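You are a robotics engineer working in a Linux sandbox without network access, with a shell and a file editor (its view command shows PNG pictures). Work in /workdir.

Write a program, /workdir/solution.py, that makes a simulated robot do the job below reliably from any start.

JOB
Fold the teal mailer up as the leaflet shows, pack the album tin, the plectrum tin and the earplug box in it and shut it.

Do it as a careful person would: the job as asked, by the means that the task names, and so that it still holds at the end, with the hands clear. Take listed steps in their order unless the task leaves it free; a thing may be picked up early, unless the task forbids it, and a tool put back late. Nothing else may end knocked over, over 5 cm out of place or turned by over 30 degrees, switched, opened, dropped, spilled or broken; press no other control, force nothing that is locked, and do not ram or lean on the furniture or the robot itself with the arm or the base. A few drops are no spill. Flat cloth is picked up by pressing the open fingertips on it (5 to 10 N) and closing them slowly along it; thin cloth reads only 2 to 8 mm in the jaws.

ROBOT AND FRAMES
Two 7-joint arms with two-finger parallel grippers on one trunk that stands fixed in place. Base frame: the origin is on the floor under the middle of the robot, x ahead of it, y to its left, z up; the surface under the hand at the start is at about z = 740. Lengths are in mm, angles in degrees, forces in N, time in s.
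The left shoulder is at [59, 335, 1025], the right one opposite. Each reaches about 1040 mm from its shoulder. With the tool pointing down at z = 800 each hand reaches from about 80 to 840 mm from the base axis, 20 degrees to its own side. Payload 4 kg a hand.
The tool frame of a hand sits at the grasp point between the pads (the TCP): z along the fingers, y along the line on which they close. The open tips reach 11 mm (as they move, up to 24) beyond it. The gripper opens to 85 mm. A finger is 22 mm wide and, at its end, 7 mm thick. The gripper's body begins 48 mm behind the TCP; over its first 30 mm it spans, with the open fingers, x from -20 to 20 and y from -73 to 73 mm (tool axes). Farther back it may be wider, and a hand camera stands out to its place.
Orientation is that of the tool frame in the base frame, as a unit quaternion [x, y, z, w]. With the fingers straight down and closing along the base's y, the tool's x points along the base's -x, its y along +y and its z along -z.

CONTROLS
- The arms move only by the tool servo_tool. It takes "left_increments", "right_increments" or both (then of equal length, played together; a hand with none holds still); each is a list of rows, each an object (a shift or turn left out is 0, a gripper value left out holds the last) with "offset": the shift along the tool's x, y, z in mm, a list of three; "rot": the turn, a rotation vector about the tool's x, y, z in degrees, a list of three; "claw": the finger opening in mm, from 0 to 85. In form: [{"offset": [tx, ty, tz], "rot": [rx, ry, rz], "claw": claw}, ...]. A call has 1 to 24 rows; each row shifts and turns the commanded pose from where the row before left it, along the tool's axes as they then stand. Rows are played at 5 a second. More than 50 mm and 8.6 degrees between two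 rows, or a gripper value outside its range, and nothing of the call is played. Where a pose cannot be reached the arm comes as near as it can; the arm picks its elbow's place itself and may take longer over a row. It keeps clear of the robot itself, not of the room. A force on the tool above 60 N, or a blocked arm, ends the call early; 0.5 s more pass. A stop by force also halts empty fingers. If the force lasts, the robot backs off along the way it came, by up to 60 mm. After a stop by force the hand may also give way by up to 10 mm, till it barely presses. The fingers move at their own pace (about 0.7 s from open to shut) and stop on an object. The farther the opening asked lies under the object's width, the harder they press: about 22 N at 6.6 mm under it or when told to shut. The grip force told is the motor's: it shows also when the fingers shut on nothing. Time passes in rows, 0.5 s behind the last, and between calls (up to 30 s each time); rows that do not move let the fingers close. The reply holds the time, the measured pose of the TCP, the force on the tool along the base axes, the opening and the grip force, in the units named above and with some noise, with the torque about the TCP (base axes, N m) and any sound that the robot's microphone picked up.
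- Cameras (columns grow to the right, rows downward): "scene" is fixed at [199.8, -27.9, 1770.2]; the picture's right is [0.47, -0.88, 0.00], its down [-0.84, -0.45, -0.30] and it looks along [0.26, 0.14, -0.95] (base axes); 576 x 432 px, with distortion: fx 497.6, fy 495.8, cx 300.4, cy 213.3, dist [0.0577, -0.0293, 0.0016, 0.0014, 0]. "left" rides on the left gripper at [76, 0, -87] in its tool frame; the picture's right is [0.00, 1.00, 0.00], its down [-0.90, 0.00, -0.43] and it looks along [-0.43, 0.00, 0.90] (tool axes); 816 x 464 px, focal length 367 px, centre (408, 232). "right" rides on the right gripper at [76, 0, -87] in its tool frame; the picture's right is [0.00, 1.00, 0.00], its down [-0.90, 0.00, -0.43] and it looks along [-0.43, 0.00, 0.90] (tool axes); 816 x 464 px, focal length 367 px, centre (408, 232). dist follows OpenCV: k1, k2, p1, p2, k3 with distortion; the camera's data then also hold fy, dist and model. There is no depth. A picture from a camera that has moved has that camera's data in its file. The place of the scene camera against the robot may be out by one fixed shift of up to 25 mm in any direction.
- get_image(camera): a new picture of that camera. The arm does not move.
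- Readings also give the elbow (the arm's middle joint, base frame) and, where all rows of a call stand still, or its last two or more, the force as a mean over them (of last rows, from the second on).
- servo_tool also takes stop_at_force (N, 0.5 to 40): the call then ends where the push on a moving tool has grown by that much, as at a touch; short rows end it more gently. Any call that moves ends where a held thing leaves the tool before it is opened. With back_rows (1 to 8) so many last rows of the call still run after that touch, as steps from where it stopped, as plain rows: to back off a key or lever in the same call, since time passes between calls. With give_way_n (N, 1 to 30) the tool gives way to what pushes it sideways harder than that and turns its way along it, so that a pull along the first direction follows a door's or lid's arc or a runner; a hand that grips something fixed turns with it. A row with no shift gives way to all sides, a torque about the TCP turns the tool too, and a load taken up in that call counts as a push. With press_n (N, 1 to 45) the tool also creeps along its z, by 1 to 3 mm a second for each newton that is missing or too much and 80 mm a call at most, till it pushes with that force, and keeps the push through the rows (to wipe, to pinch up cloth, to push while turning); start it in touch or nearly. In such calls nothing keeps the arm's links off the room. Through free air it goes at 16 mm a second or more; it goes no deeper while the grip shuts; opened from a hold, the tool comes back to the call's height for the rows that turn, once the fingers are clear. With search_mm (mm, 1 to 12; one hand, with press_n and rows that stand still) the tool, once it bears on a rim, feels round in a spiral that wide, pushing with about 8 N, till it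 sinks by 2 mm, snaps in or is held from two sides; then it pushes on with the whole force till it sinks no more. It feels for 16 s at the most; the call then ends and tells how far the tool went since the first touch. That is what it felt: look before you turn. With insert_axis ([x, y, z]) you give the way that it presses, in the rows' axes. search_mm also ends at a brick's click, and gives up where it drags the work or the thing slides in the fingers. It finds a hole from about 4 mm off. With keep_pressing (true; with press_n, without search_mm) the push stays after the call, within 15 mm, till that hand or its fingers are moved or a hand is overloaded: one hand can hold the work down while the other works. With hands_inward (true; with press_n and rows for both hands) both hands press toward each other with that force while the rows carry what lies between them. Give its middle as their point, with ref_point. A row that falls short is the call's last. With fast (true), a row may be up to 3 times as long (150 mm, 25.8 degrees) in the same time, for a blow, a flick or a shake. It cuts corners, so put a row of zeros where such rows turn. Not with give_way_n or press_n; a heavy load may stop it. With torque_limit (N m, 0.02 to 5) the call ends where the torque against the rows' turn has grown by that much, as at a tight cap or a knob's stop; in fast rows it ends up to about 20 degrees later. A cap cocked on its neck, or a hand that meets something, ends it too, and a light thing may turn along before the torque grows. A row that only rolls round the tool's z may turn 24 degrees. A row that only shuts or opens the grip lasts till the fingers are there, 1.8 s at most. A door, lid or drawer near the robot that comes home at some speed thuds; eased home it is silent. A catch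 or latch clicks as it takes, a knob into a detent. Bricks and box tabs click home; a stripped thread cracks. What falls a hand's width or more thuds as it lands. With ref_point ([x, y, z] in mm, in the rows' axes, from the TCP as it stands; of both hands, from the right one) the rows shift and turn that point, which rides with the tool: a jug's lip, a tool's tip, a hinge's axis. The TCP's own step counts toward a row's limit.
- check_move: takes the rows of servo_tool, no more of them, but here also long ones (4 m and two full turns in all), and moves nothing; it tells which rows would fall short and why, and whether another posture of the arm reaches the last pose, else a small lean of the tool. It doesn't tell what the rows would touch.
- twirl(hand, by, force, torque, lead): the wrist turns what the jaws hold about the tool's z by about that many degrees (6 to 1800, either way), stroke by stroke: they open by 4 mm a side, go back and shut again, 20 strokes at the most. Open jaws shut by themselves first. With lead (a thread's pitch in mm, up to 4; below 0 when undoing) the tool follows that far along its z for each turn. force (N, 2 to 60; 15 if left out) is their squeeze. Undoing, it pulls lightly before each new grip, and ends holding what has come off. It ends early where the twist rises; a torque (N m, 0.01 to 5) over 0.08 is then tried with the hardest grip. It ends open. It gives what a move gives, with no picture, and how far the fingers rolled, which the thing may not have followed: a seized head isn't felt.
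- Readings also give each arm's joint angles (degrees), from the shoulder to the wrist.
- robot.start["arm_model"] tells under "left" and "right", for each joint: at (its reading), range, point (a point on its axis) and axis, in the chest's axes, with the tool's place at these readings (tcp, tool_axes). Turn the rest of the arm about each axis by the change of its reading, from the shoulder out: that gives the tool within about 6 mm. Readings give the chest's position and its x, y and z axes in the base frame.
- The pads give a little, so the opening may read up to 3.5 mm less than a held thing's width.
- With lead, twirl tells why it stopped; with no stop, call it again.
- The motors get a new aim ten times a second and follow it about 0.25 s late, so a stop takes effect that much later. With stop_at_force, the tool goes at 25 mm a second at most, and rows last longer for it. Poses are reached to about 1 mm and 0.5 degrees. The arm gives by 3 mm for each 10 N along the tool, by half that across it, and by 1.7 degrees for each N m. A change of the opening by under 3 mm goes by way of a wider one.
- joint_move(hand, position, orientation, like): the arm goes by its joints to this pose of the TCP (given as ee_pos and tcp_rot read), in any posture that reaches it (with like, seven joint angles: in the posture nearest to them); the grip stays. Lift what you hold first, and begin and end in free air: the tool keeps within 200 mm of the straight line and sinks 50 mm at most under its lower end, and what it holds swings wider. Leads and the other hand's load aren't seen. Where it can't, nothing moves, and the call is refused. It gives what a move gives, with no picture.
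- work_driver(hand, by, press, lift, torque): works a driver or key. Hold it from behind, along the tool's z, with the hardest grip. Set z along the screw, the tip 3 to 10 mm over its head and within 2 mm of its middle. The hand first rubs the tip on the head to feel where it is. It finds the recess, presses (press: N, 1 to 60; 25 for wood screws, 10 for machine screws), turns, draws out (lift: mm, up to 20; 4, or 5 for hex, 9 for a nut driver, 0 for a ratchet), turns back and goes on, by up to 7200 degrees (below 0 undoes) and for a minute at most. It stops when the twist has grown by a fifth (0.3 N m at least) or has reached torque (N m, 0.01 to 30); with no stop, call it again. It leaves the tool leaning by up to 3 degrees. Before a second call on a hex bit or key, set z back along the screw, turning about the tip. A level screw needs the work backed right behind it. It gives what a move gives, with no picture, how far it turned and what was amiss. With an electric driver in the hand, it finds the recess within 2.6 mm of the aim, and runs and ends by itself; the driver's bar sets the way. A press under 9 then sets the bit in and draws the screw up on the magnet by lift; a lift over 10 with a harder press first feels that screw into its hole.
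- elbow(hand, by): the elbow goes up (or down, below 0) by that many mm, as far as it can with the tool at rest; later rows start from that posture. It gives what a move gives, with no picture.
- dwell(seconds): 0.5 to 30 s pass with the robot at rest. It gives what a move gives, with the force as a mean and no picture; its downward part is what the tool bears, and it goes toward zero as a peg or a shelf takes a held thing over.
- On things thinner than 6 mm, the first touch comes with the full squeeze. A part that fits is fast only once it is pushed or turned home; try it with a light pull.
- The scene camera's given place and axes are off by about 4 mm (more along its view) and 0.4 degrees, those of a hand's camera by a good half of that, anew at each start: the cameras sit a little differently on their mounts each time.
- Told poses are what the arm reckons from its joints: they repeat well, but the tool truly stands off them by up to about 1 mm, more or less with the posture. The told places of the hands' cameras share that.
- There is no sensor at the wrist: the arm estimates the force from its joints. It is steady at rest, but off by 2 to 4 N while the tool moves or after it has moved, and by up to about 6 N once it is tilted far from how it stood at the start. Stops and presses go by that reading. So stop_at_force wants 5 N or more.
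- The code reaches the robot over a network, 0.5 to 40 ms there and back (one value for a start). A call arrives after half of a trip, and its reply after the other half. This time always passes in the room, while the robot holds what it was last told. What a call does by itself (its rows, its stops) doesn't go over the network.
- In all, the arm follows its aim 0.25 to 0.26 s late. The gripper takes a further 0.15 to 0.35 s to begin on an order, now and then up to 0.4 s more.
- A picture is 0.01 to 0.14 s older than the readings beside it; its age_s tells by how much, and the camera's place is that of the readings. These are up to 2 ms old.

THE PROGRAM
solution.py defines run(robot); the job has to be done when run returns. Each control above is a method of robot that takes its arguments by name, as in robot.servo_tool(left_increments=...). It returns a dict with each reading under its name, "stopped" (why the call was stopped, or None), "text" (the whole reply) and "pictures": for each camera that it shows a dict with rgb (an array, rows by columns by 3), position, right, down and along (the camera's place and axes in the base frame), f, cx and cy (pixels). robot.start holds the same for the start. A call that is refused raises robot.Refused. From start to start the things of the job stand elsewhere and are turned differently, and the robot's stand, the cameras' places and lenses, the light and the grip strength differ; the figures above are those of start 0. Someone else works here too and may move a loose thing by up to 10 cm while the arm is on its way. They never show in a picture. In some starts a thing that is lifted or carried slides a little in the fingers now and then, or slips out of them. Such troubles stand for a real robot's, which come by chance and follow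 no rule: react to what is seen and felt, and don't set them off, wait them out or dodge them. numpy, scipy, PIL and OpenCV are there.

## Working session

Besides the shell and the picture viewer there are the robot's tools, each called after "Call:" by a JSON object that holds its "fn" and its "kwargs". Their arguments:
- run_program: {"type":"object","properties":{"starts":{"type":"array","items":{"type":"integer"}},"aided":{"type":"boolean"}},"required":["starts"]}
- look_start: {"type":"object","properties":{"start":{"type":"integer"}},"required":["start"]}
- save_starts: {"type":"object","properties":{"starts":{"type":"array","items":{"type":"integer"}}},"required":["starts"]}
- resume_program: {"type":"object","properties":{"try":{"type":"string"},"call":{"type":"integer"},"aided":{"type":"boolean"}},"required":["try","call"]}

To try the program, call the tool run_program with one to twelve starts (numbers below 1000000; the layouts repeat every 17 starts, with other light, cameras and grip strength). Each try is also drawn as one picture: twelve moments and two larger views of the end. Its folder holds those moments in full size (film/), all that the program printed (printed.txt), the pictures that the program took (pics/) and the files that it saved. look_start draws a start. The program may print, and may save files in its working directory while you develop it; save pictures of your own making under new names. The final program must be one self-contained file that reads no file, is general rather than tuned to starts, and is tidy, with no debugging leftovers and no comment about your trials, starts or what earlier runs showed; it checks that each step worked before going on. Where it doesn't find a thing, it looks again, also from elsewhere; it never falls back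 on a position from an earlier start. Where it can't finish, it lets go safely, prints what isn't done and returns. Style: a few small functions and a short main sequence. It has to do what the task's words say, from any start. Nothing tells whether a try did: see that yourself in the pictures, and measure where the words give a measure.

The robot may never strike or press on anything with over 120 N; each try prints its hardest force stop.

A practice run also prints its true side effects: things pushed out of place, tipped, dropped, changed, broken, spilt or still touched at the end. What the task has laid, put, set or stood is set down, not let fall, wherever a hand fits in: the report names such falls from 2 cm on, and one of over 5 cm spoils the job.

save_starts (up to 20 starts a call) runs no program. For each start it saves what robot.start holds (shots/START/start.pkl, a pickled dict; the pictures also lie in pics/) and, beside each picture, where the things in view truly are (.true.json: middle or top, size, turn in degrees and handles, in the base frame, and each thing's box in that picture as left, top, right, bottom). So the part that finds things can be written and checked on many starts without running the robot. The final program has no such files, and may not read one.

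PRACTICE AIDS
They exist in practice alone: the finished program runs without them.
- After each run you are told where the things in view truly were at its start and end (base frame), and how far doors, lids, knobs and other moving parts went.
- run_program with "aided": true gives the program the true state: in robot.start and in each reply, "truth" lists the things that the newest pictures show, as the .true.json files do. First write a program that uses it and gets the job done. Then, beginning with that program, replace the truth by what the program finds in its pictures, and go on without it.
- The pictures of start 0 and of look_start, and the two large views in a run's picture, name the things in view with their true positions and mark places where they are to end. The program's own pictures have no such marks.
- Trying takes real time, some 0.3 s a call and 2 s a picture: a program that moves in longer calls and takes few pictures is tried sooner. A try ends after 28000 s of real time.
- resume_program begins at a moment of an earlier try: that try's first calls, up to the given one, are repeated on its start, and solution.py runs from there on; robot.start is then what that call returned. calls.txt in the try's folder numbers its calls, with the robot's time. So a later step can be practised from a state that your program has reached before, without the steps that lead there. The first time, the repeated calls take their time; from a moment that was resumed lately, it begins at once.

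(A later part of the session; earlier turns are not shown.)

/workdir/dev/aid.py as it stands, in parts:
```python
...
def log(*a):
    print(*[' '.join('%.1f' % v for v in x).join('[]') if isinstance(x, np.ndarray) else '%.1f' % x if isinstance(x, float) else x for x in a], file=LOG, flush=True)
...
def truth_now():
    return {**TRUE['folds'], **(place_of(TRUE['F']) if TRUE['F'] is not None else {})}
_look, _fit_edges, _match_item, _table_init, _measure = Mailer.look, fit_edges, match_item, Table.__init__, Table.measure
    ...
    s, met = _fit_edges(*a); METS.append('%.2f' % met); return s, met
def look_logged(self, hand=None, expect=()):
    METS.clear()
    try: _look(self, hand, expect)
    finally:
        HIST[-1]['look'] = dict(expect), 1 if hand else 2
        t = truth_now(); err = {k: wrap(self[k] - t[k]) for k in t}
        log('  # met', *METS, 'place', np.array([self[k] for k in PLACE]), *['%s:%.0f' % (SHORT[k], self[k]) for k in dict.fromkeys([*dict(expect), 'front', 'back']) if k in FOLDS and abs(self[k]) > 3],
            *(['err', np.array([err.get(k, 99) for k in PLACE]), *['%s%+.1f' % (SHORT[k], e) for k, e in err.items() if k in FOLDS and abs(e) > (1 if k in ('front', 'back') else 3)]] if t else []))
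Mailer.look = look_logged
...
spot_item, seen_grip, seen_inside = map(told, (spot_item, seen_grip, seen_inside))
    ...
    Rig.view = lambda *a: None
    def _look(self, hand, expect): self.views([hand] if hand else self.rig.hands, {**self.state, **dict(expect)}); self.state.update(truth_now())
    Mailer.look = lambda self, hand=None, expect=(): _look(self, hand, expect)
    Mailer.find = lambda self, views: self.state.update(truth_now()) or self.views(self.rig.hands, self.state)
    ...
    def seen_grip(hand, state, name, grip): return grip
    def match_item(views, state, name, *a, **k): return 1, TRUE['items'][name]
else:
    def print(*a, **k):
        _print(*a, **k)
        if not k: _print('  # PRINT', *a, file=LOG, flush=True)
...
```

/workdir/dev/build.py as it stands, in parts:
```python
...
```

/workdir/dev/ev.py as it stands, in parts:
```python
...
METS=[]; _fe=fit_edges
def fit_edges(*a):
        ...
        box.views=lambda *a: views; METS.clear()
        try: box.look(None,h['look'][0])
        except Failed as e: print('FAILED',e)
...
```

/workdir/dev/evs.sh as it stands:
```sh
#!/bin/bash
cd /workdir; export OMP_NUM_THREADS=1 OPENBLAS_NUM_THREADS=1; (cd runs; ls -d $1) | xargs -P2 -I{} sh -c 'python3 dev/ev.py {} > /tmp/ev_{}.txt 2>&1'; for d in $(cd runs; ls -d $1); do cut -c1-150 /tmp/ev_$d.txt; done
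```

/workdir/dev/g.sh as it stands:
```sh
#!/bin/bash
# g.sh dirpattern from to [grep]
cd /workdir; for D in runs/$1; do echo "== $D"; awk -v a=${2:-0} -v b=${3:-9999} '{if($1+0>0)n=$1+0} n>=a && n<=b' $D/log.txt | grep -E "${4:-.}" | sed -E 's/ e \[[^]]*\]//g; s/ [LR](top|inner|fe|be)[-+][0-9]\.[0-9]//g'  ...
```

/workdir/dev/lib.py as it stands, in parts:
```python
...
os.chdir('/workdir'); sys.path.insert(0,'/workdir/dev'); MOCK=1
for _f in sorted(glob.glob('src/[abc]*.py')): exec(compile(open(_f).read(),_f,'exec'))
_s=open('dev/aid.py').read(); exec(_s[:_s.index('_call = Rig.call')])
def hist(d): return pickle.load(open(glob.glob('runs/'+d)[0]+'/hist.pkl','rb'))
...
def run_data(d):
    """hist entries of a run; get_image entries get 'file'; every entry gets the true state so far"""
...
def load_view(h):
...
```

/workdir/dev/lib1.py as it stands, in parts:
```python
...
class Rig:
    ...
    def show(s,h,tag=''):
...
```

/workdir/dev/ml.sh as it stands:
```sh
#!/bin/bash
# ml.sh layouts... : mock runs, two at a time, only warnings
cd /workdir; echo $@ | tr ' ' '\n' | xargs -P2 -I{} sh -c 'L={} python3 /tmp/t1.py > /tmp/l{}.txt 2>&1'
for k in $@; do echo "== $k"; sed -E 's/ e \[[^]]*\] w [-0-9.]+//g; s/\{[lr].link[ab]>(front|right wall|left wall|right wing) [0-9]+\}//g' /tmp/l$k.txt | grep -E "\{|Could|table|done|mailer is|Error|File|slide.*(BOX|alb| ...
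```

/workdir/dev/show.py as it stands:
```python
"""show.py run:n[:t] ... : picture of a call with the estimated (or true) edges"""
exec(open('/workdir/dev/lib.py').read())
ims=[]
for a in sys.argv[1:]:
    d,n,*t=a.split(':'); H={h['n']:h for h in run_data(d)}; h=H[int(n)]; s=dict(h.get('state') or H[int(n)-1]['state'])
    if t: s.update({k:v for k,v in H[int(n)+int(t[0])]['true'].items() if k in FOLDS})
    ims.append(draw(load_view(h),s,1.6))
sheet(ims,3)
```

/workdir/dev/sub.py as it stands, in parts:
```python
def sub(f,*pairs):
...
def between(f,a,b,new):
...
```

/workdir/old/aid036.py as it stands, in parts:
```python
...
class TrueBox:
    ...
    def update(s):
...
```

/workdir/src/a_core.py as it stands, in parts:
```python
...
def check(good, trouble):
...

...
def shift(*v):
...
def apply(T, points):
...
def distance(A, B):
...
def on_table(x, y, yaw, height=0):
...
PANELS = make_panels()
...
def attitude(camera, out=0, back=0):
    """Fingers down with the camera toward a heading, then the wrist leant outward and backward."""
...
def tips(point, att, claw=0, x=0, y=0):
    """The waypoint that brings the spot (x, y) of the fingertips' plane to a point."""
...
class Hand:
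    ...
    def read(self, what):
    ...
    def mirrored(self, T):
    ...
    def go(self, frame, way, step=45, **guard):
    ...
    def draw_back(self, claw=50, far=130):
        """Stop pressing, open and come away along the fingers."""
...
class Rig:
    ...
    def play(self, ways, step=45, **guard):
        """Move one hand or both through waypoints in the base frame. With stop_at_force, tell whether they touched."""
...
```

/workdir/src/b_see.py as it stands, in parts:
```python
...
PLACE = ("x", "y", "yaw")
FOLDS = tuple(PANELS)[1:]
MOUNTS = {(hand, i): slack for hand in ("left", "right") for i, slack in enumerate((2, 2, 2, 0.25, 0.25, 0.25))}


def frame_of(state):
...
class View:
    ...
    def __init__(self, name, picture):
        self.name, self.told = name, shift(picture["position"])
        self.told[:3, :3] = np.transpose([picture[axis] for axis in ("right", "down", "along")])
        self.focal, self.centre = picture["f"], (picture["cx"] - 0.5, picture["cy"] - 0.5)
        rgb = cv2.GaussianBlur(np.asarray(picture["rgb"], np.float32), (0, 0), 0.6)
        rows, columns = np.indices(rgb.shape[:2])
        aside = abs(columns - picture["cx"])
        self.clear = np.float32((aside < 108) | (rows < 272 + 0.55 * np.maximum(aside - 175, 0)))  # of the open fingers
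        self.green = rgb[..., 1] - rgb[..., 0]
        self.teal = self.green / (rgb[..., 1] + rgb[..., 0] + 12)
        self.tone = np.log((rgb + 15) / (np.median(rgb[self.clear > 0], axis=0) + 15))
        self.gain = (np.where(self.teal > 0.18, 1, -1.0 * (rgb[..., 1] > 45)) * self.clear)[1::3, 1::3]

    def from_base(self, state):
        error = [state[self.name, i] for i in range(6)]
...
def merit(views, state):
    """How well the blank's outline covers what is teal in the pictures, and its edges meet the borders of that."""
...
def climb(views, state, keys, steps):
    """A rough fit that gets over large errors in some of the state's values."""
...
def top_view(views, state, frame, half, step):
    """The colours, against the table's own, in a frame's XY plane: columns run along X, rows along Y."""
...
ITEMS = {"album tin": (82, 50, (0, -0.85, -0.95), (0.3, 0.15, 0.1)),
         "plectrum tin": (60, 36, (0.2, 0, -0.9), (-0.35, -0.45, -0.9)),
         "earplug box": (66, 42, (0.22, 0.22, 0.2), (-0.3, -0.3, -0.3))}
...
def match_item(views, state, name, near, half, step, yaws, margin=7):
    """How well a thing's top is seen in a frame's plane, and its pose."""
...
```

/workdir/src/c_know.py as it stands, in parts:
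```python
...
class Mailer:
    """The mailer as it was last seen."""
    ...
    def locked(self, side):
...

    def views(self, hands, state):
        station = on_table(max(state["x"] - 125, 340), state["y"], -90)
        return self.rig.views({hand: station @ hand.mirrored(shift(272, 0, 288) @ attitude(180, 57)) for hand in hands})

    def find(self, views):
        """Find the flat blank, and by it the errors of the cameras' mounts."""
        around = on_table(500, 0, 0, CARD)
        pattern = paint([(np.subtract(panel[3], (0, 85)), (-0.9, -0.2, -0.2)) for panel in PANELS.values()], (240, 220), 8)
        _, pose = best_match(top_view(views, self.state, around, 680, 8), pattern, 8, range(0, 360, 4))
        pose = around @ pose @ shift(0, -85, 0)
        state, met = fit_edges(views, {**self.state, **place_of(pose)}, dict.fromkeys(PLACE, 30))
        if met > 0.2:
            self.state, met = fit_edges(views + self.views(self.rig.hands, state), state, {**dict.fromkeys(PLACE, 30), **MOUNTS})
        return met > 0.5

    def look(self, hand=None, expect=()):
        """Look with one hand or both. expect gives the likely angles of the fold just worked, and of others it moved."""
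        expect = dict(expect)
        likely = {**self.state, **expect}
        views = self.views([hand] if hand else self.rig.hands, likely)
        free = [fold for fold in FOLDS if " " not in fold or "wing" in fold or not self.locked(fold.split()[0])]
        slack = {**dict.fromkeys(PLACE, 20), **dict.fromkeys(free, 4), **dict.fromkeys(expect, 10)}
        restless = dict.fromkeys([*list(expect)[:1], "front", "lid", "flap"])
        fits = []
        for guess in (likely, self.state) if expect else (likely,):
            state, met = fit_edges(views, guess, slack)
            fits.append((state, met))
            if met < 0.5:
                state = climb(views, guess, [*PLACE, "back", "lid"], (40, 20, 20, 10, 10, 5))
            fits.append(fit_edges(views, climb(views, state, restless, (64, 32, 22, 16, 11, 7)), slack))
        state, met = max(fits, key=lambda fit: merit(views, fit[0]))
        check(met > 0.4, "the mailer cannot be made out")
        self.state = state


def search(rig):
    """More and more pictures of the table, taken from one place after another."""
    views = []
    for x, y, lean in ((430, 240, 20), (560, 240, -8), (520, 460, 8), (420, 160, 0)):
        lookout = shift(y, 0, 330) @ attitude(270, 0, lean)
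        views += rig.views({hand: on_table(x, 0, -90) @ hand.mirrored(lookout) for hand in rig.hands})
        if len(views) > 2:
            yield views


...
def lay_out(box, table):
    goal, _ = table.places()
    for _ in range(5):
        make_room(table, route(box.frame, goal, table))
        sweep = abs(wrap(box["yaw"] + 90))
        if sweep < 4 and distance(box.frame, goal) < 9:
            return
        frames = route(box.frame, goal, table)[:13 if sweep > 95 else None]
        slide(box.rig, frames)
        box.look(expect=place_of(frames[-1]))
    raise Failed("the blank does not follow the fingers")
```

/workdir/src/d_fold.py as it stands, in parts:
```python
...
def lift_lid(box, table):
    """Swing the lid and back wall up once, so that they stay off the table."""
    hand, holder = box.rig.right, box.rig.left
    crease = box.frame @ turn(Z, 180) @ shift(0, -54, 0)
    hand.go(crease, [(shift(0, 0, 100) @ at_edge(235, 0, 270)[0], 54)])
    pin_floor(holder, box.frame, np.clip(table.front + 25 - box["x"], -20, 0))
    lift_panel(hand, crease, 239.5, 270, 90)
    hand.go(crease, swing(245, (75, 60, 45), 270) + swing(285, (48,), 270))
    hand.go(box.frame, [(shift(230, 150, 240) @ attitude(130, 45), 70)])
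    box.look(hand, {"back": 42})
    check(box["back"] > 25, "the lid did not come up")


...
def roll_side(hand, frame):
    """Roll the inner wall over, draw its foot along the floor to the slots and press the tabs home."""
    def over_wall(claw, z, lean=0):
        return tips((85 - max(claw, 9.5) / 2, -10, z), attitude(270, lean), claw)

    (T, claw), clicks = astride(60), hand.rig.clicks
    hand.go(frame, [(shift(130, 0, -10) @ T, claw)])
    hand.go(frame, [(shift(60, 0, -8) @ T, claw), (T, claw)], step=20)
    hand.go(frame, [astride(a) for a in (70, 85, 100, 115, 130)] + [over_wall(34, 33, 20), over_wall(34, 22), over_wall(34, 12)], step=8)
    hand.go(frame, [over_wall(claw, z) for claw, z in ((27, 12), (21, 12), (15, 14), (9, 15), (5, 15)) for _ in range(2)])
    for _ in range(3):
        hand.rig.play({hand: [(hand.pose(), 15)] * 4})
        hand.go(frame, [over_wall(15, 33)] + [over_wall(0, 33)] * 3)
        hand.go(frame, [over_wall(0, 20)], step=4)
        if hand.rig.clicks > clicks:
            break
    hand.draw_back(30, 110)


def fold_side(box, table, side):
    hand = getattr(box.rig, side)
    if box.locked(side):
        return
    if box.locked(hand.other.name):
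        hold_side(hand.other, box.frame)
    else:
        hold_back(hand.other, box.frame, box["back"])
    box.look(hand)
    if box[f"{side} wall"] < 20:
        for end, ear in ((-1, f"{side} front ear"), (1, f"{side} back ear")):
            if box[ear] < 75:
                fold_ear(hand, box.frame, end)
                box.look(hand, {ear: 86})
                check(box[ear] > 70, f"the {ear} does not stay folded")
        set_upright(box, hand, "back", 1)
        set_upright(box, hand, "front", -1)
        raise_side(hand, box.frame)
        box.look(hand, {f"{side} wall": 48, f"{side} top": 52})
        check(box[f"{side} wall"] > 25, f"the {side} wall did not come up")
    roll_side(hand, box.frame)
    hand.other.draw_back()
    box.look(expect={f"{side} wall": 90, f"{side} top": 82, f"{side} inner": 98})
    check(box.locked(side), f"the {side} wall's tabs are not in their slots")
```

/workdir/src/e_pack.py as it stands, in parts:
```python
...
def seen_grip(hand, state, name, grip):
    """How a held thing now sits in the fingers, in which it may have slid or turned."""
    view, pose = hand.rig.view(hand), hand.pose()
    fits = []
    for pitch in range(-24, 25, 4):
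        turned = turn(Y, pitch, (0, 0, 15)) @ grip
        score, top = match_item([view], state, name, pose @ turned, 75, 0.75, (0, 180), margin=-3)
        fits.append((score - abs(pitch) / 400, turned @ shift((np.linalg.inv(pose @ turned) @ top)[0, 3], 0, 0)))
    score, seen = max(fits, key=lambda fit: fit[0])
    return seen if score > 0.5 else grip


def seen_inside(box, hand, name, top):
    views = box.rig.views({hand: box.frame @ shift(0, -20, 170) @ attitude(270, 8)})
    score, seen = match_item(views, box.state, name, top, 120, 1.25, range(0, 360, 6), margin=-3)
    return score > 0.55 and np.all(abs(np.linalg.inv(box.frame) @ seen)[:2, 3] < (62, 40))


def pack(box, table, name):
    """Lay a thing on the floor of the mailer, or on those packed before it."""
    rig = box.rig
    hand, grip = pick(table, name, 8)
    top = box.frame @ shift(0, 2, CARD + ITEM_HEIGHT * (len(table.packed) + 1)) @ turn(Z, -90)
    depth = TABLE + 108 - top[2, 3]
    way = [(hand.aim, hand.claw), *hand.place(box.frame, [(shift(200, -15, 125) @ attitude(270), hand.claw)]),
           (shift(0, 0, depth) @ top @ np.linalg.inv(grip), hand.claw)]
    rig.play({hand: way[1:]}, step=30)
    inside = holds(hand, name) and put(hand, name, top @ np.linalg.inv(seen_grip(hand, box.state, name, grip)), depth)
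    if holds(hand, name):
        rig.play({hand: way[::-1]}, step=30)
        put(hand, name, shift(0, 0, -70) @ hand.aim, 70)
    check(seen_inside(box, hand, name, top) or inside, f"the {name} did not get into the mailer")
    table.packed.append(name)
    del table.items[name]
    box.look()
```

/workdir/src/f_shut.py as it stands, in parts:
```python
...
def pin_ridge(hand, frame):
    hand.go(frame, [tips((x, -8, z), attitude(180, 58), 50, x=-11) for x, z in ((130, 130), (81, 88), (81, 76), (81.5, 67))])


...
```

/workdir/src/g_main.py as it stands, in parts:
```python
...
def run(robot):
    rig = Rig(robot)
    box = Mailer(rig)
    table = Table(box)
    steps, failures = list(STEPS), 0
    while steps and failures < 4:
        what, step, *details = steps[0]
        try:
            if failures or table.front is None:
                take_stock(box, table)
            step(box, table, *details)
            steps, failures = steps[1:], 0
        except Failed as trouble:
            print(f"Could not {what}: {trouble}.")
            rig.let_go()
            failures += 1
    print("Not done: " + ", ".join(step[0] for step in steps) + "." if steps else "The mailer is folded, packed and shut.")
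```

```bash
cd /workdir && python3 - <<'E'
import re
exec(open('dev/sub.py').read())
between('src/c_know.py','    def views(self','    def find(','''    def views(self, hands, state, low=False):
        station = on_table(max(state["x"] - (0 if low else 125), 340), state["y"], -90)
        pose = shift(262, 0, 150) @ attitude(180, 78) if low else shift(272, 0, 288) @ attitude(180, 57)
        return self.rig.views({hand: station @ hand.mirrored(pose) for hand in hands})

''')
between('src/c_know.py','    def look(self','def search','''    def look(self, hand=None, *outcomes):
        """Look with one hand or both. Each outcome gives likely angles: of the fold just worked, then of others that it moved."""
        guesses = [{**self.state, **outcome} for outcome in (*outcomes, {})]
        views = self.views([hand] if hand else self.rig.hands, guesses[0])
        if hand:
            views += self.views([hand], guesses[0], low=True)
        worked = list(outcomes[0] if outcomes else ())
        free = [fold for fold in FOLDS if " " not in fold or "wing" in fold or not self.locked(fold.split()[0])]
        slack = {**dict.fromkeys(PLACE, 20), **dict.fromkeys(free, 4), **dict.fromkeys(worked, 10)}
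        restless, fits = dict.fromkeys([*worked[:1], "front", "lid", "flap"]), []
        for guess in guesses:
            state, met = fit_edges(views, guess, slack)
            fits.append((state, met))
            if met < 0.5:
                state = climb(views, guess, [*PLACE, "back", "lid"], (40, 20, 20, 10, 10, 5))
            fits.append(fit_edges(views, climb(views, state, restless, (64, 32, 22, 16, 11, 7)), slack))
        state, met = max(fits, key=lambda fit: merit(views, fit[0]) + 500 * fit[1])
        check(met > 0.35, "the mailer cannot be made out")
        self.state = state


''')
for f in ('src/c_know.py','src/d_fold.py','src/f_shut.py'):
    s=open(f).read(); open(f,'w').write(s.replace('look(expect=','look(None, '))
between('src/d_fold.py','    for _ in range(3):\n        hand.rig.play({hand: [(hand.pose(), 15)]','def fold_side','''    for _ in range(2):
        hand.rig.play({hand: [(hand.pose(), 15)] * 4})
        hand.go(frame, [over_wall(15, 33)] + [over_wall(0, 33)] * 3)
        hand.go(frame, [over_wall(0, 20)], step=4)
        if hand.rig.clicks > clicks:
            break
    hand.draw_back(30, 70)
    hand.go(frame, [tips((77.5, -10, z), attitude(270)) for z in (100, 100, 100, 100, 82, 76, 71, 66, 66, 66, 72, 80, 140)])


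''')
sub('src/d_fold.py','f"{side} top": 82, f"{side} inner": 98})','f"{side} top": 90, f"{side} inner": 90})')
sub('src/f_shut.py','attitude(180, 58), 50, x=-11) for x, z in ((130, 130), (81, 88), (81, 76), (81.5, 67))','attitude(180, 84), 50, x=-11) for x, z in ((150, 110), (79.5, 88), (79.5, 76), (79.5, 63))',
'hand, holder = box.rig.right, box.rig.left\n    pin_ridge','hand, holder = box.rig.left, box.rig.right\n    pin_ridge',
'box.look(None, {"lid": 88, "flap": 92})','box.look(holder, {"lid": 91, "flap": 88}, {"lid": 70, "flap": 106}, {"lid": 28, "flap": 67})')
sub('dev/aid.py','def look_logged(self, hand=None, expect=()):\n    METS.clear()\n    try: _look(self, hand, expect)','def look_logged(self, hand=None, *outcomes):\n    METS.clear(); expect = outcomes[0] if outcomes else {}\n    try: _look(self, hand, *outcomes)',
"HIST[-1]['look'] = dict(expect), 1 if hand else 2","HIST[-1]['look'] = outcomes, 2",
"log('  # met', *METS, 'place'","log('  # met', max(METS, default=0), 'place'",
"else 3)]]","else 7)]]",
"    def _look(self, hand, expect): self.views([hand] if hand else self.rig.hands, {**self.state, **dict(expect)}); self.state.update(truth_now())\n    Mailer.look = lambda self, hand=None, expect=(): _look(self, hand, expect)",
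"    def _look(self, hand=None, *outcomes):\n        self.state.update(truth_now()); self.views([hand] if hand else self.rig.hands, self.state)\n        if hand: self.views([hand], self.state, True)\n        self.state.update(truth_now())\n    Mailer.look = _look")
sub('dev/ev.py',"box.look(None,h['look'][0])","box.look(None,*(h['look'][0] if isinstance(h['look'][0],tuple) else [h['look'][0]] if h['look'][0] else []))")
E
cat > /tmp/q.py <<'E'
exec(open('/workdir/dev/lib.py').read())
for d in sorted(glob.glob('runs/037_*')):
    H=run_data(d[5:])
    for h in H:
        if 'file' in h and h['where'][0]=='seen_inside':
            v=load_view(h); s=h['state']; F=frame_of(s)
            rgb=cv2.GaussianBlur(np.float32(v.rgb),(0,0),.6); v.tone=np.log((rgb+15)/(np.median(rgb[(v.clear>0)&(v.teal<.12)&(rgb[...,1]>45)],axis=0)+15))
            plan=top_view([v],s,F@shift(0,0,30),70,2)[14:-14]
            out=[]
            for name,(L,W,g,_) in ITEMS.items():
                T=h['items'][name]; p=apply(np.linalg.inv(F),T[:3,3]); ins=abs(p[0])<70 and abs(p[1])<50
                dlt=plan-g; m=(np.ptp(dlt,axis=2)<.45)&(dlt.mean(2)>-1.0)
                out.append('%s %d %4d'%(name[:3],ins,4*cv2.erode(np.uint8(m),np.ones((3,3))).sum()))
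            c=plan[16:27,30:41].reshape(-1,3)
            print(d[9:],*out,np.percentile(c,70,axis=0).round(2),np.median(plan[:,60:].reshape(-1,3),0).round(2))
E
python3 /tmp/q.py
```

```text
start1 alb 1 1568 ple 0    0 ear 0  188 [-0.24 -0.54 -0.58] [-2.   -1.47 -1.46]
start1 alb 1  176 ple 1 1620 ear 0   64 [-0.01 -0.16 -1.06] [-2.05 -1.58 -1.57]
start1 alb 1   28 ple 1    0 ear 1 2428 [0.12 0.13 0.11] [-2.09 -1.68 -1.67]
start11 alb 1 1488 ple 0    0 ear 0  220 [-0.19 -0.37 -0.4 ] [-1.95 -1.5  -1.5 ]
start11 alb 1  496 ple 1 2004 ear 0   40 [-0.   -0.17 -1.14] [-1.96 -1.55 -1.56]
start11 alb 1  500 ple 1 1596 ear 0   28 [ 0.05 -0.12 -1.08] [-1.94 -1.52 -1.52]
start14 alb 0    0 ple 0    0 ear 0   28 [-1.53 -0.86 -0.86] [-1.32 -0.74 -0.73]
start14 alb 0    0 ple 0    0 ear 0   36 [-1.56 -0.9  -0.9 ] [-1.33 -0.75 -0.75]
start14 alb 1 1696 ple 0    0 ear 0  200 [-0.16 -0.3  -0.36] [-1.28 -0.73 -0.74]
start14 alb 1 1680 ple 0    0 ear 0  136 [ 0.06 -0.11 -0.17] [-1.36 -0.81 -0.8 ]
start14 alb 1  348 ple 1  300 ear 0   24 [ 0.18  0.02 -1.25] [-1.49 -0.94 -0.94]
start14 alb 1   16 ple 1    0 ear 1 2776 [0.06 0.06 0.04] [-2.22 -1.82 -1.82]
start16 alb 1 1480 ple 0    0 ear 0  252 [-0.42 -0.49 -0.53] [-1.73 -1.17 -1.15]
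start16 alb 1    0 ple 1 1924 ear 0   56 [-0.15 -0.31 -1.37] [-2.05 -1.43 -1.41]
start16 alb 1    0 ple 1    0 ear 1 3080 [0.07 0.09 0.07] [-2.15 -1.71 -1.7 ]
start5 alb 1 1524 ple 0    0 ear 0  172 [-0.29 -0.43 -0.47] [-2.1  -1.68 -1.67]
start5 alb 1 1568 ple 0    0 ear 0  176 [-0.28 -0.42 -0.48] [-2.06 -1.66 -1.64]
start5 alb 1   40 ple 1 1924 ear 0   24 [-0.13 -0.31 -1.3 ] [-2.07 -1.72 -1.73]
start5 alb 1    0 ple 1    0 ear 1 1904 [0.02 0.03 0.01] [-2.17 -1.74 -1.73]
start9 alb 1 1368 ple 0    0 ear 0  144 [-0.54 -0.61 -0.66] [-1.79 -1.19 -1.17]
start9 alb 1    0 ple 1 1896 ear 0   96 [-0.17 -0.32 -1.43] [-2.15 -1.46 -1.45]
start9 alb 1    0 ple 1 1924 ear 0   56 [-0.19 -0.35 -1.45] [-2.14 -1.46 -1.46]
start9 alb 1    0 ple 1    0 ear 1 2932 [0.15 0.16 0.14] [-2.36 -1.69 -1.7 ]
```

```bash
cd /workdir && python3 - <<'E'
exec(open('dev/sub.py').read())
sub('src/b_see.py','''        self.tone = np.log((rgb + 15) / (np.median(rgb[self.clear > 0], axis=0) + 15))
        self.gain = (np.where(self.teal > 0.18, 1, -1.0 * (rgb[..., 1] > 45)) * self.clear)[1::3, 1::3]
''','''        self.gain = (np.where(self.teal > 0.18, 1, -1.0 * (rgb[..., 1] > 45)) * self.clear)[1::3, 1::3]
        self.tone = np.log((rgb + 15) / (np.median(rgb[1::3, 1::3][self.gain < 0], axis=0) + 15))
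''')
between('src/e_pack.py','def seen_inside','def pack','''def seen_inside(box, hand, name):
    """Whether a patch of a thing's colour shows in the mailer."""
    views = box.rig.views({hand: box.frame @ shift(0, -20, 170) @ attitude(270, 8)})
    plan = top_view(views, box.state, box.frame @ shift(0, 0, 30), 70, 2)[14:-14]
    misfit = {other: np.ptp(plan - tone, axis=2) for other, (_, _, tone, _) in ITEMS.items()}
    patch = misfit[name] == np.min([*misfit.values(), np.ptp(plan - TEAL, axis=2)], axis=0)
    return cv2.erode(np.uint8(patch & ((plan - ITEMS[name][2]).mean(2) > -1)), np.ones((5, 5))).sum() > 60


''')
sub('src/e_pack.py','seen_inside(box, hand, name, top) or','seen_inside(box, hand, name) or','return seen if score > 0.5 else grip','return seen if score > 0.48 and distance(seen, grip) > 4.5 else grip')
sub('src/b_see.py','FOLDS = tuple(PANELS)[1:]\n','FOLDS = tuple(PANELS)[1:]\nTEAL = (-0.9, -0.2, -0.2)\n')
sub('src/c_know.py','(0, 85)), (-0.9, -0.2, -0.2))','(0, 85)), TEAL)')
sub('src/g_main.py','failures < 4','failures < 7')
sub('dev/aid.py',"    def match_item(views, state, name, *a, **k): return 1, TRUE['items'][name]","    def seen_inside(box, hand, name): return box.rig.views({hand: box.frame @ shift(0, -20, 170) @ attitude(270, 8)})")
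sub('dev/lib.py',"src/[abc]*.py","src/[a-f]*.py")
E
cat > /tmp/q.py <<'E'
exec(open('/workdir/dev/lib.py').read())
exec(open('src/e_pack.py').read().replace('.sum() > 60','.sum()'))
for d in sorted(glob.glob('runs/'+sys.argv[1])):
    H=run_data(d[5:]); out=[]
    for h in H:
        if 'file' in h and h['where'][0]=='seen_inside':
            class R: views=lambda p:[load_view(h)]
            box=Mailer(R); box.state=h['state']; o=''
            for name in ITEMS:
                p=apply(np.linalg.inv(box.frame),h['items'][name][:3,3]) if name in h['items'] else (0,0); ins=abs(p[0])<70 and abs(p[1])<50
                o+='%s%d '%(name[0].upper() if ins else name[0],seen_inside(box,0,name))
            out.append(o)
    print(d[9:],*out,sep='| ')
E
cp /tmp/q.py dev/ins.py; python3 dev/ins.py '037_*'; dev/ml.sh 14 1 | grep -vE "raise_side|fold_ear" | sed -E 's/ (alb|ple|ear) \[[^]]*\]//g'
```

```text
start1| A175 p0 e10 | A11 P313 e8 | A0 P0 E395 
start11| A155 p0 e8 | A60 P422 e4 | A55 P346 e0 
start14| a0 p0 e0 | a0 p0 e0 | A191 p0 e5 | A186 p0 e2 | A7 P397 e0 | A0 P0 E507 
start16| A149 p0 e13 | A0 P393 e6 | A0 P0 E668 
start5| A152 p0 e5 | A159 p0 e1 | A0 P393 e0 | A0 P0 E227 
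start9| A132 p0 e6 | A0 P387 e14 | A0 P393 e6 | A0 P0 E635 
== 14
  # table 260.0 -290.0 [[375.0, -5.0], [480.0, 100.0]] mounts [0.0 0.0 0.0 0.0 0.0 0.0 0.0 0.0 0.0 0.0 0.0 0.0] []
17 34s slide L [-140.2 61.2 -0.0] R [140.2 -74.0 -0.0] BOX [381.7 -4.3 -88.2 0.0]
21 45s pin_floor L [-31.5 -19.9 6.3] {!lim left j4 137}
23 49s pry R [-1.0 307.8 7.7] lid=3 flap=3 {!lim right j4 9}
31 69s lift_off L [-29.3 -17.2 63.0] BOX [378.4 -4.0 -89.1 1.1] back=39 lid=6 {!lim left j4 137}
46 109s lift_panel R [-0.1 -91.4 50.0] front=69 {!near l.white r.knucklea 0}
137 320s roll_side L [-203.3 -10.3 55.9] front=80  {!lim left j7 169}
149 346s pick L [-326.8 -184.9 32.1] {!lim left j4 141}
150 347s pick L [-327.1 -184.8 8.2] {!lim left j4 142}
151 348s pick L [-327.8 -184.7 3.5] {!lim left j4 142}
152 350s pick L [-327.8 -184.7 73.4] {!lim left j4 138}
185 420s crease_flap L [-37.5 34.5 172.6] back=78 lid=10 flap=96 {!lim left j7 172}
The mailer is folded, packed and shut.
== 1
  # table 265.0 -520.0 [[380.0, -120.0], [480.0, 0.0]] mounts [0.0 0.0 0.0 0.0 0.0 0.0 0.0 0.0 0.0 0.0 0.0 0.0] []
35 60s slide L [-140.2 61.1 -0.0] R [140.2 -73.2 -0.0] BOX [386.6 -119.3 -88.4 0.0] {!lim right j4 139}
36 62s slide L [-144.5 66.1 100.0] R [145.4 -79.3 100.0] {!lim right j4 137}
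202 444s crease_flap L [-37.7 34.4 172.6] back=78 lid=11 flap=96 {!lim left j7 168}
The mailer is folded, packed and shut.
```

```bash
cd /workdir
rm -rf old/src038; cp -r src old/src038; python3 dev/build.py dev/m0.py
```

```text
(no output)
```

Call:
{"fn": "run_program", "kwargs": {"starts": [0,2,3,4,6,7,8,10,12,13,14,15], "aided": true}}

```text
start 0: the program ran to its end; ended at 724 s after 314 calls; force stops 0; side effects: none; picture: runs/038_start0/film.png
truly, at the start (base frame, mm): teal mailer middle [502.0, -71.0, 741.0], turned -40.0 degrees; album tin middle [371.0, 342.0, 748.0], turned -149.0 degrees; teal mailer inside top [505.0, -68.0, 743.0], turned -40.0 degrees; plectrum tin middle [530.0, 225.0, 748.0], turned 132.0 degrees; earplug box middle [585.0, -318.0, 748.0], turned -102.0 degrees; teal mailer right front ear middle [525.0, -205.0, 741.0], turned to -0.0 degrees (shut 90.0, open 0.0); teal mailer right outer wall middle [593.0, -148.0, 741.0], turned to -0.0 degrees (shut 90.0, open 0.0); teal mailer front wall middle [445.0, -139.0, 741.0], turned to 0.0 degrees (shut 90.0, open 0.0); teal mailer right wall top middle [623.0, -173.0, 741.0], turned to 0.0 degrees (shut 90.0, open 0.0); teal mailer right inner wall middle [652.0, -198.0, 741.0], turned to 0.0 degrees (shut 90.0, open 0.0); teal mailer right back ear middle [638.0, -71.0, 741.0], turned to 0.0 degrees (shut 90.0, open 0.0); teal mailer back wall middle [560.0, -3.0, 741.0], turned to -0.0 degrees (shut 90.0, open 0.0); teal mailer left lid wing middle [541.0, 128.0, 741.0], turned to 0.0 degrees (shut 90.0, open 0.0); teal mailer left front ear middle [366.0, -71.0, 741.0], turned to -0.0 degrees (shut 90.0, open 0.0); teal mailer left outer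 wall middle [411.0, 6.0, 741.0], turned to -0.0 degrees (shut 90.0, open 0.0); teal mailer left back ear middle [480.0, 63.0, 741.0], turned to 0.0 degrees (shut 90.0, open 0.0)
truly, at the end (base frame, mm): teal mailer middle [485.0, 7.0, 741.0], turned -92.0 degrees; album tin middle [487.0, 8.0, 751.0], turned 178.0 degrees; earplug box middle [488.0, 9.0, 783.0], turned -2.0 degrees; teal mailer right wall top middle [482.0, -74.0, 813.0], turned to 89.2 degrees (shut 90.0, open 0.0); teal mailer right outer wall middle [482.0, -77.0, 777.0], turned to 89.6 degrees (shut 90.0, open 0.0); teal mailer right inner wall middle [483.0, -70.0, 778.0], turned to 90.2 degrees (shut 90.0, open 0.0); teal mailer right front ear middle [450.0, -72.0, 777.0], turned to 89.5 degrees (shut 90.0, open 0.0); teal mailer left wall top middle [488.0, 87.0, 813.0], turned to 86.6 degrees (shut 90.0, open 0.0); teal mailer right lid wing middle [485.0, -64.0, 784.0], turned to 93.7 degrees (shut 90.0, open 0.0); teal mailer left lid wing middle [489.0, 78.0, 784.0], turned to 91.9 degrees (shut 90.0, open 0.0); teal mailer left outer wall middle [488.0, 90.0, 777.0], turned to 89.6 degrees (shut 90.0, open 0.0); teal mailer left inner wall middle [488.0, 83.0, 778.0], turned to 92.8 degrees (shut 90.0, open 0.0); teal mailer left front ear middle [455.0, 88.0, 777.0], turned to 89.5 degrees (shut 90.0, open 0.0); teal mailer lid middle [485.0, 7.0, 810.0], turned to 91.4 degrees (shut 90.0, open 0.0); key switch middle [487.0, -495.0, 754.0], turned -90.0 degrees; key switch middle [437.0, -495.0, 754.0], turned -90.0 degrees
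truly, parts that move: teal mailer right front ear turns from 90 (shut) to 0 (open) degrees: -0 at the start, -32.6 to 146.8 on the way, 89.5 at the end; teal mailer right outer wall turns from 90 (shut) to 0 (open) degrees: -0 at the start, -0 to 90.4 on the way, 89.6 at the end; teal mailer front wall turns from 90 (shut) to 0 (open) degrees: 0 at the start, 0 to 150 on the way, 85.9 at the end; teal mailer right wall top turns from 90 (shut) to 0 (open) degrees: 0 at the start, -0.1 to 99.2 on the way, 89.2 at the end; teal mailer right inner wall turns from 90 (shut) to 0 (open) degrees: 0 at the start, -0.1 to 108 on the way, 90.2 at the end; teal mailer right back ear turns from 90 (shut) to 0 (open) degrees: 0 at the start, -24.3 to 157.5 on the way, 89.5 at the end; teal mailer back wall turns from 90 (shut) to 0 (open) degrees: -0 at the start, -0 to 91.1 on the way, 91.1 at the end; teal mailer left lid wing turns from 90 (shut) to 0 (open) degrees: 0 at the start, 0 to 161.6 on the way, 91.9 at the end
Could not fold the right side: the right wall did not come up.
The mailer is folded, packed and shut.

start 2: the program ran to its end; ended at 604 s after 261 calls; force stops 0; side effects: none; picture: runs/038_start2/film.png
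truly, at the start (base frame, mm): teal mailer middle [406.0, 10.0, 741.0], turned -111.0 degrees; album tin middle [388.0, 336.0, 748.0], turned -154.0 degrees; teal mailer inside top [409.0, 9.0, 743.0], turned -111.0 degrees; plectrum tin middle [542.0, 280.0, 748.0], turned -9.0 degrees; earplug box middle [522.0, -356.0, 748.0], turned -160.0 degrees; teal mailer left inner wall middle [476.0, 193.0, 741.0], turned to 0.0 degrees (shut 90.0, open 0.0); teal mailer right lid wing middle [535.0, -145.0, 741.0], turned to 0.0 degrees (shut 90.0, open 0.0); teal mailer right back ear middle [450.0, -118.0, 741.0], turned to 0.0 degrees (shut 90.0, open 0.0); teal mailer left wall top middle [462.0, 158.0, 741.0], turned to 0.0 degrees (shut 90.0, open 0.0); teal mailer lid middle [571.0, -53.0, 741.0], turned to -0.0 degrees (shut 90.0, open 0.0); teal mailer left outer wall middle [448.0, 121.0, 741.0], turned to -0.0 degrees (shut 90.0, open 0.0); teal mailer back wall middle [489.0, -22.0, 741.0], turned to -0.0 degrees (shut 90.0, open 0.0); teal mailer tuck flap middle [650.0, -84.0, 741.0], turned to -0.0 degrees (shut 90.0, open 0.0); teal mailer right wall top middle [349.0, -137.0, 741.0], turned to 0.0 degrees (shut 90.0, open 0.0); teal mailer right outer wall middle [363.0, -101.0, 741.0], turned to -0.0 degrees (shut 90.0, open 0.0); teal mailer right inner wall middle [335.0, -172.0, 741.0], turned to 0.0 degrees (shut 90.0, open 0.0)
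truly, at the end (base frame, mm): teal mailer middle [488.0, 3.0, 741.0], turned -89.0 degrees; album tin middle [492.0, 3.0, 751.0], turned -180.0 degrees; earplug box middle [489.0, 2.0, 783.0], turned -179.0 degrees; teal mailer right wall top middle [489.0, -77.0, 813.0], turned to 89.0 degrees (shut 90.0, open 0.0); teal mailer right outer wall middle [489.0, -80.0, 777.0], turned to 89.6 degrees (shut 90.0, open 0.0); teal mailer right front ear middle [456.0, -77.0, 777.0], turned to 89.5 degrees (shut 90.0, open 0.0); teal mailer right inner wall middle [489.0, -73.0, 778.0], turned to 90.4 degrees (shut 90.0, open 0.0); teal mailer right lid wing middle [490.0, -68.0, 784.0], turned to 91.7 degrees (shut 90.0, open 0.0); teal mailer left wall top middle [487.0, 83.0, 813.0], turned to 86.0 degrees (shut 90.0, open 0.0); teal mailer left lid wing middle [489.0, 73.0, 784.0], turned to 94.1 degrees (shut 90.0, open 0.0); teal mailer left outer wall middle [487.0, 87.0, 777.0], turned to 89.6 degrees (shut 90.0, open 0.0); teal mailer left inner wall middle [487.0, 80.0, 778.0], turned to 93.4 degrees (shut 90.0, open 0.0); teal mailer left front ear middle [455.0, 83.0, 777.0], turned to 89.5 degrees (shut 90.0, open 0.0); teal mailer lid middle [488.0, 3.0, 810.0], turned to 91.4 degrees (shut 90.0, open 0.0); key switch middle [487.0, -495.0, 754.0], turned -90.0 degrees; key switch middle [437.0, -495.0, 754.0], turned -90.0 degrees
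truly, parts that move: teal mailer left inner wall turns from 90 (shut) to 0 (open) degrees: 0 at the start, 0 to 107.7 on the way, 93.4 at the end; teal mailer right lid wing turns from 90 (shut) to 0 (open) degrees: 0 at the start, -2 to 160.9 on the way, 91.7 at the end; teal mailer right back ear turns from 90 (shut) to 0 (open) degrees: 0 at the start, -27.8 to 153 on the way, 89.5 at the end; teal mailer left wall top turns from 90 (shut) to 0 (open) degrees: 0 at the start, -0.9 to 99 on the way, 86 at the end; teal mailer lid turns from 90 (shut) to 0 (open) degrees: -0 at the start, -53.4 to 91.5 on the way, 91.4 at the end; teal mailer left outer wall turns from 90 (shut) to 0 (open) degrees: -0 at the start, -0.8 to 90.3 on the way, 89.6 at the end; teal mailer back wall turns from 90 (shut) to 0 (open) degrees: -0 at the start, -0 to 91.1 on the way, 91.1 at the end; teal mailer tuck flap turns from 90 (shut) to 0 (open) degrees: -0 at the start, -0 to 115.1 on the way, 88.2 at the end
The mailer is folded, packed and shut.

start 3: the program ran to its end; ended at 656 s after 281 calls; force stops 0; side effects: none; picture: runs/038_start3/film.png
truly, at the start (base frame, mm): teal mailer middle [430.0, 30.0, 741.0], turned -63.0 degrees; album tin middle [358.0, 331.0, 748.0], turned -90.0 degrees; teal mailer inside top [434.0, 32.0, 743.0], turned -63.0 degrees; plectrum tin middle [478.0, 287.0, 748.0], turned 80.0 degrees; earplug box middle [456.0, -297.0, 748.0], turned -91.0 degrees; teal mailer right inner wall middle [520.0, -144.0, 741.0], turned to 0.0 degrees (shut 90.0, open 0.0); teal mailer right wall top middle [503.0, -110.0, 741.0], turned to 0.0 degrees (shut 90.0, open 0.0); teal mailer right outer wall middle [485.0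, -76.0, 741.0], turned to -0.0 degrees (shut 90.0, open 0.0); teal mailer right back ear middle [556.0, -22.0, 741.0], turned to 0.0 degrees (shut 90.0, open 0.0); teal mailer right front ear middle [400.0, -103.0, 741.0], turned to -0.0 degrees (shut 90.0, open 0.0); leaflet middle [798.0, -107.0, 873.0], turned -95.0 degrees; teal mailer right lid wing middle [632.0, 24.0, 741.0], turned to 0.0 degrees (shut 90.0, open 0.0); teal mailer back wall middle [510.0, 71.0, 741.0], turned to -0.0 degrees (shut 90.0, open 0.0); teal mailer front wall middle [351.0, -11.0, 741.0], turned to 0.0 degrees (shut 90.0, open 0.0); teal mailer left lid wing middle [542.0, 199.0, 741.0], turned to 0.0 degrees (shut 90.0, open 0.0); teal mailer left back ear middle [461.0, 163.0, 741.0], turned to 0.0 degrees (shut 90.0, open 0.0)
truly, at the end (base frame, mm): teal mailer middle [488.0, 2.0, 741.0], turned -89.0 degrees; album tin middle [492.0, 1.0, 751.0], turned -179.0 degrees; earplug box middle [491.0, 1.0, 783.0], turned 1.0 degrees; teal mailer right wall top middle [489.0, -79.0, 813.0], turned to 82.3 degrees (shut 90.0, open 0.0); teal mailer right outer wall middle [489.0, -82.0, 777.0], turned to 89.7 degrees (shut 90.0, open 0.0); teal mailer right front ear middle [459.0, -79.0, 776.0], turned to 89.5 degrees (shut 90.0, open 0.0); teal mailer right inner wall middle [489.0, -75.0, 778.0], turned to 97.0 degrees (shut 90.0, open 0.0); teal mailer right lid wing middle [491.0, -69.0, 784.0], turned to 92.6 degrees (shut 90.0, open 0.0); teal mailer left wall top middle [486.0, 82.0, 813.0], turned to 86.6 degrees (shut 90.0, open 0.0); teal mailer left lid wing middle [488.0, 74.0, 784.0], turned to 90.1 degrees (shut 90.0, open 0.0); teal mailer left outer wall middle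 [486.0, 85.0, 777.0], turned to 89.6 degrees (shut 90.0, open 0.0); teal mailer left inner wall middle [486.0, 78.0, 778.0], turned to 92.8 degrees (shut 90.0, open 0.0); teal mailer lid middle [488.0, 2.0, 810.0], turned to 91.8 degrees (shut 90.0, open 0.0); key switch middle [437.0, -495.0, 754.0], turned -90.0 degrees; teal mailer tuck flap middle [436.0, 1.0, 776.0], turned to 87.8 degrees (shut 90.0, open 0.0); teal mailer front wall middle [433.0, 1.0, 777.0], turned to 89.6 degrees (shut 90.0, open 0.0)
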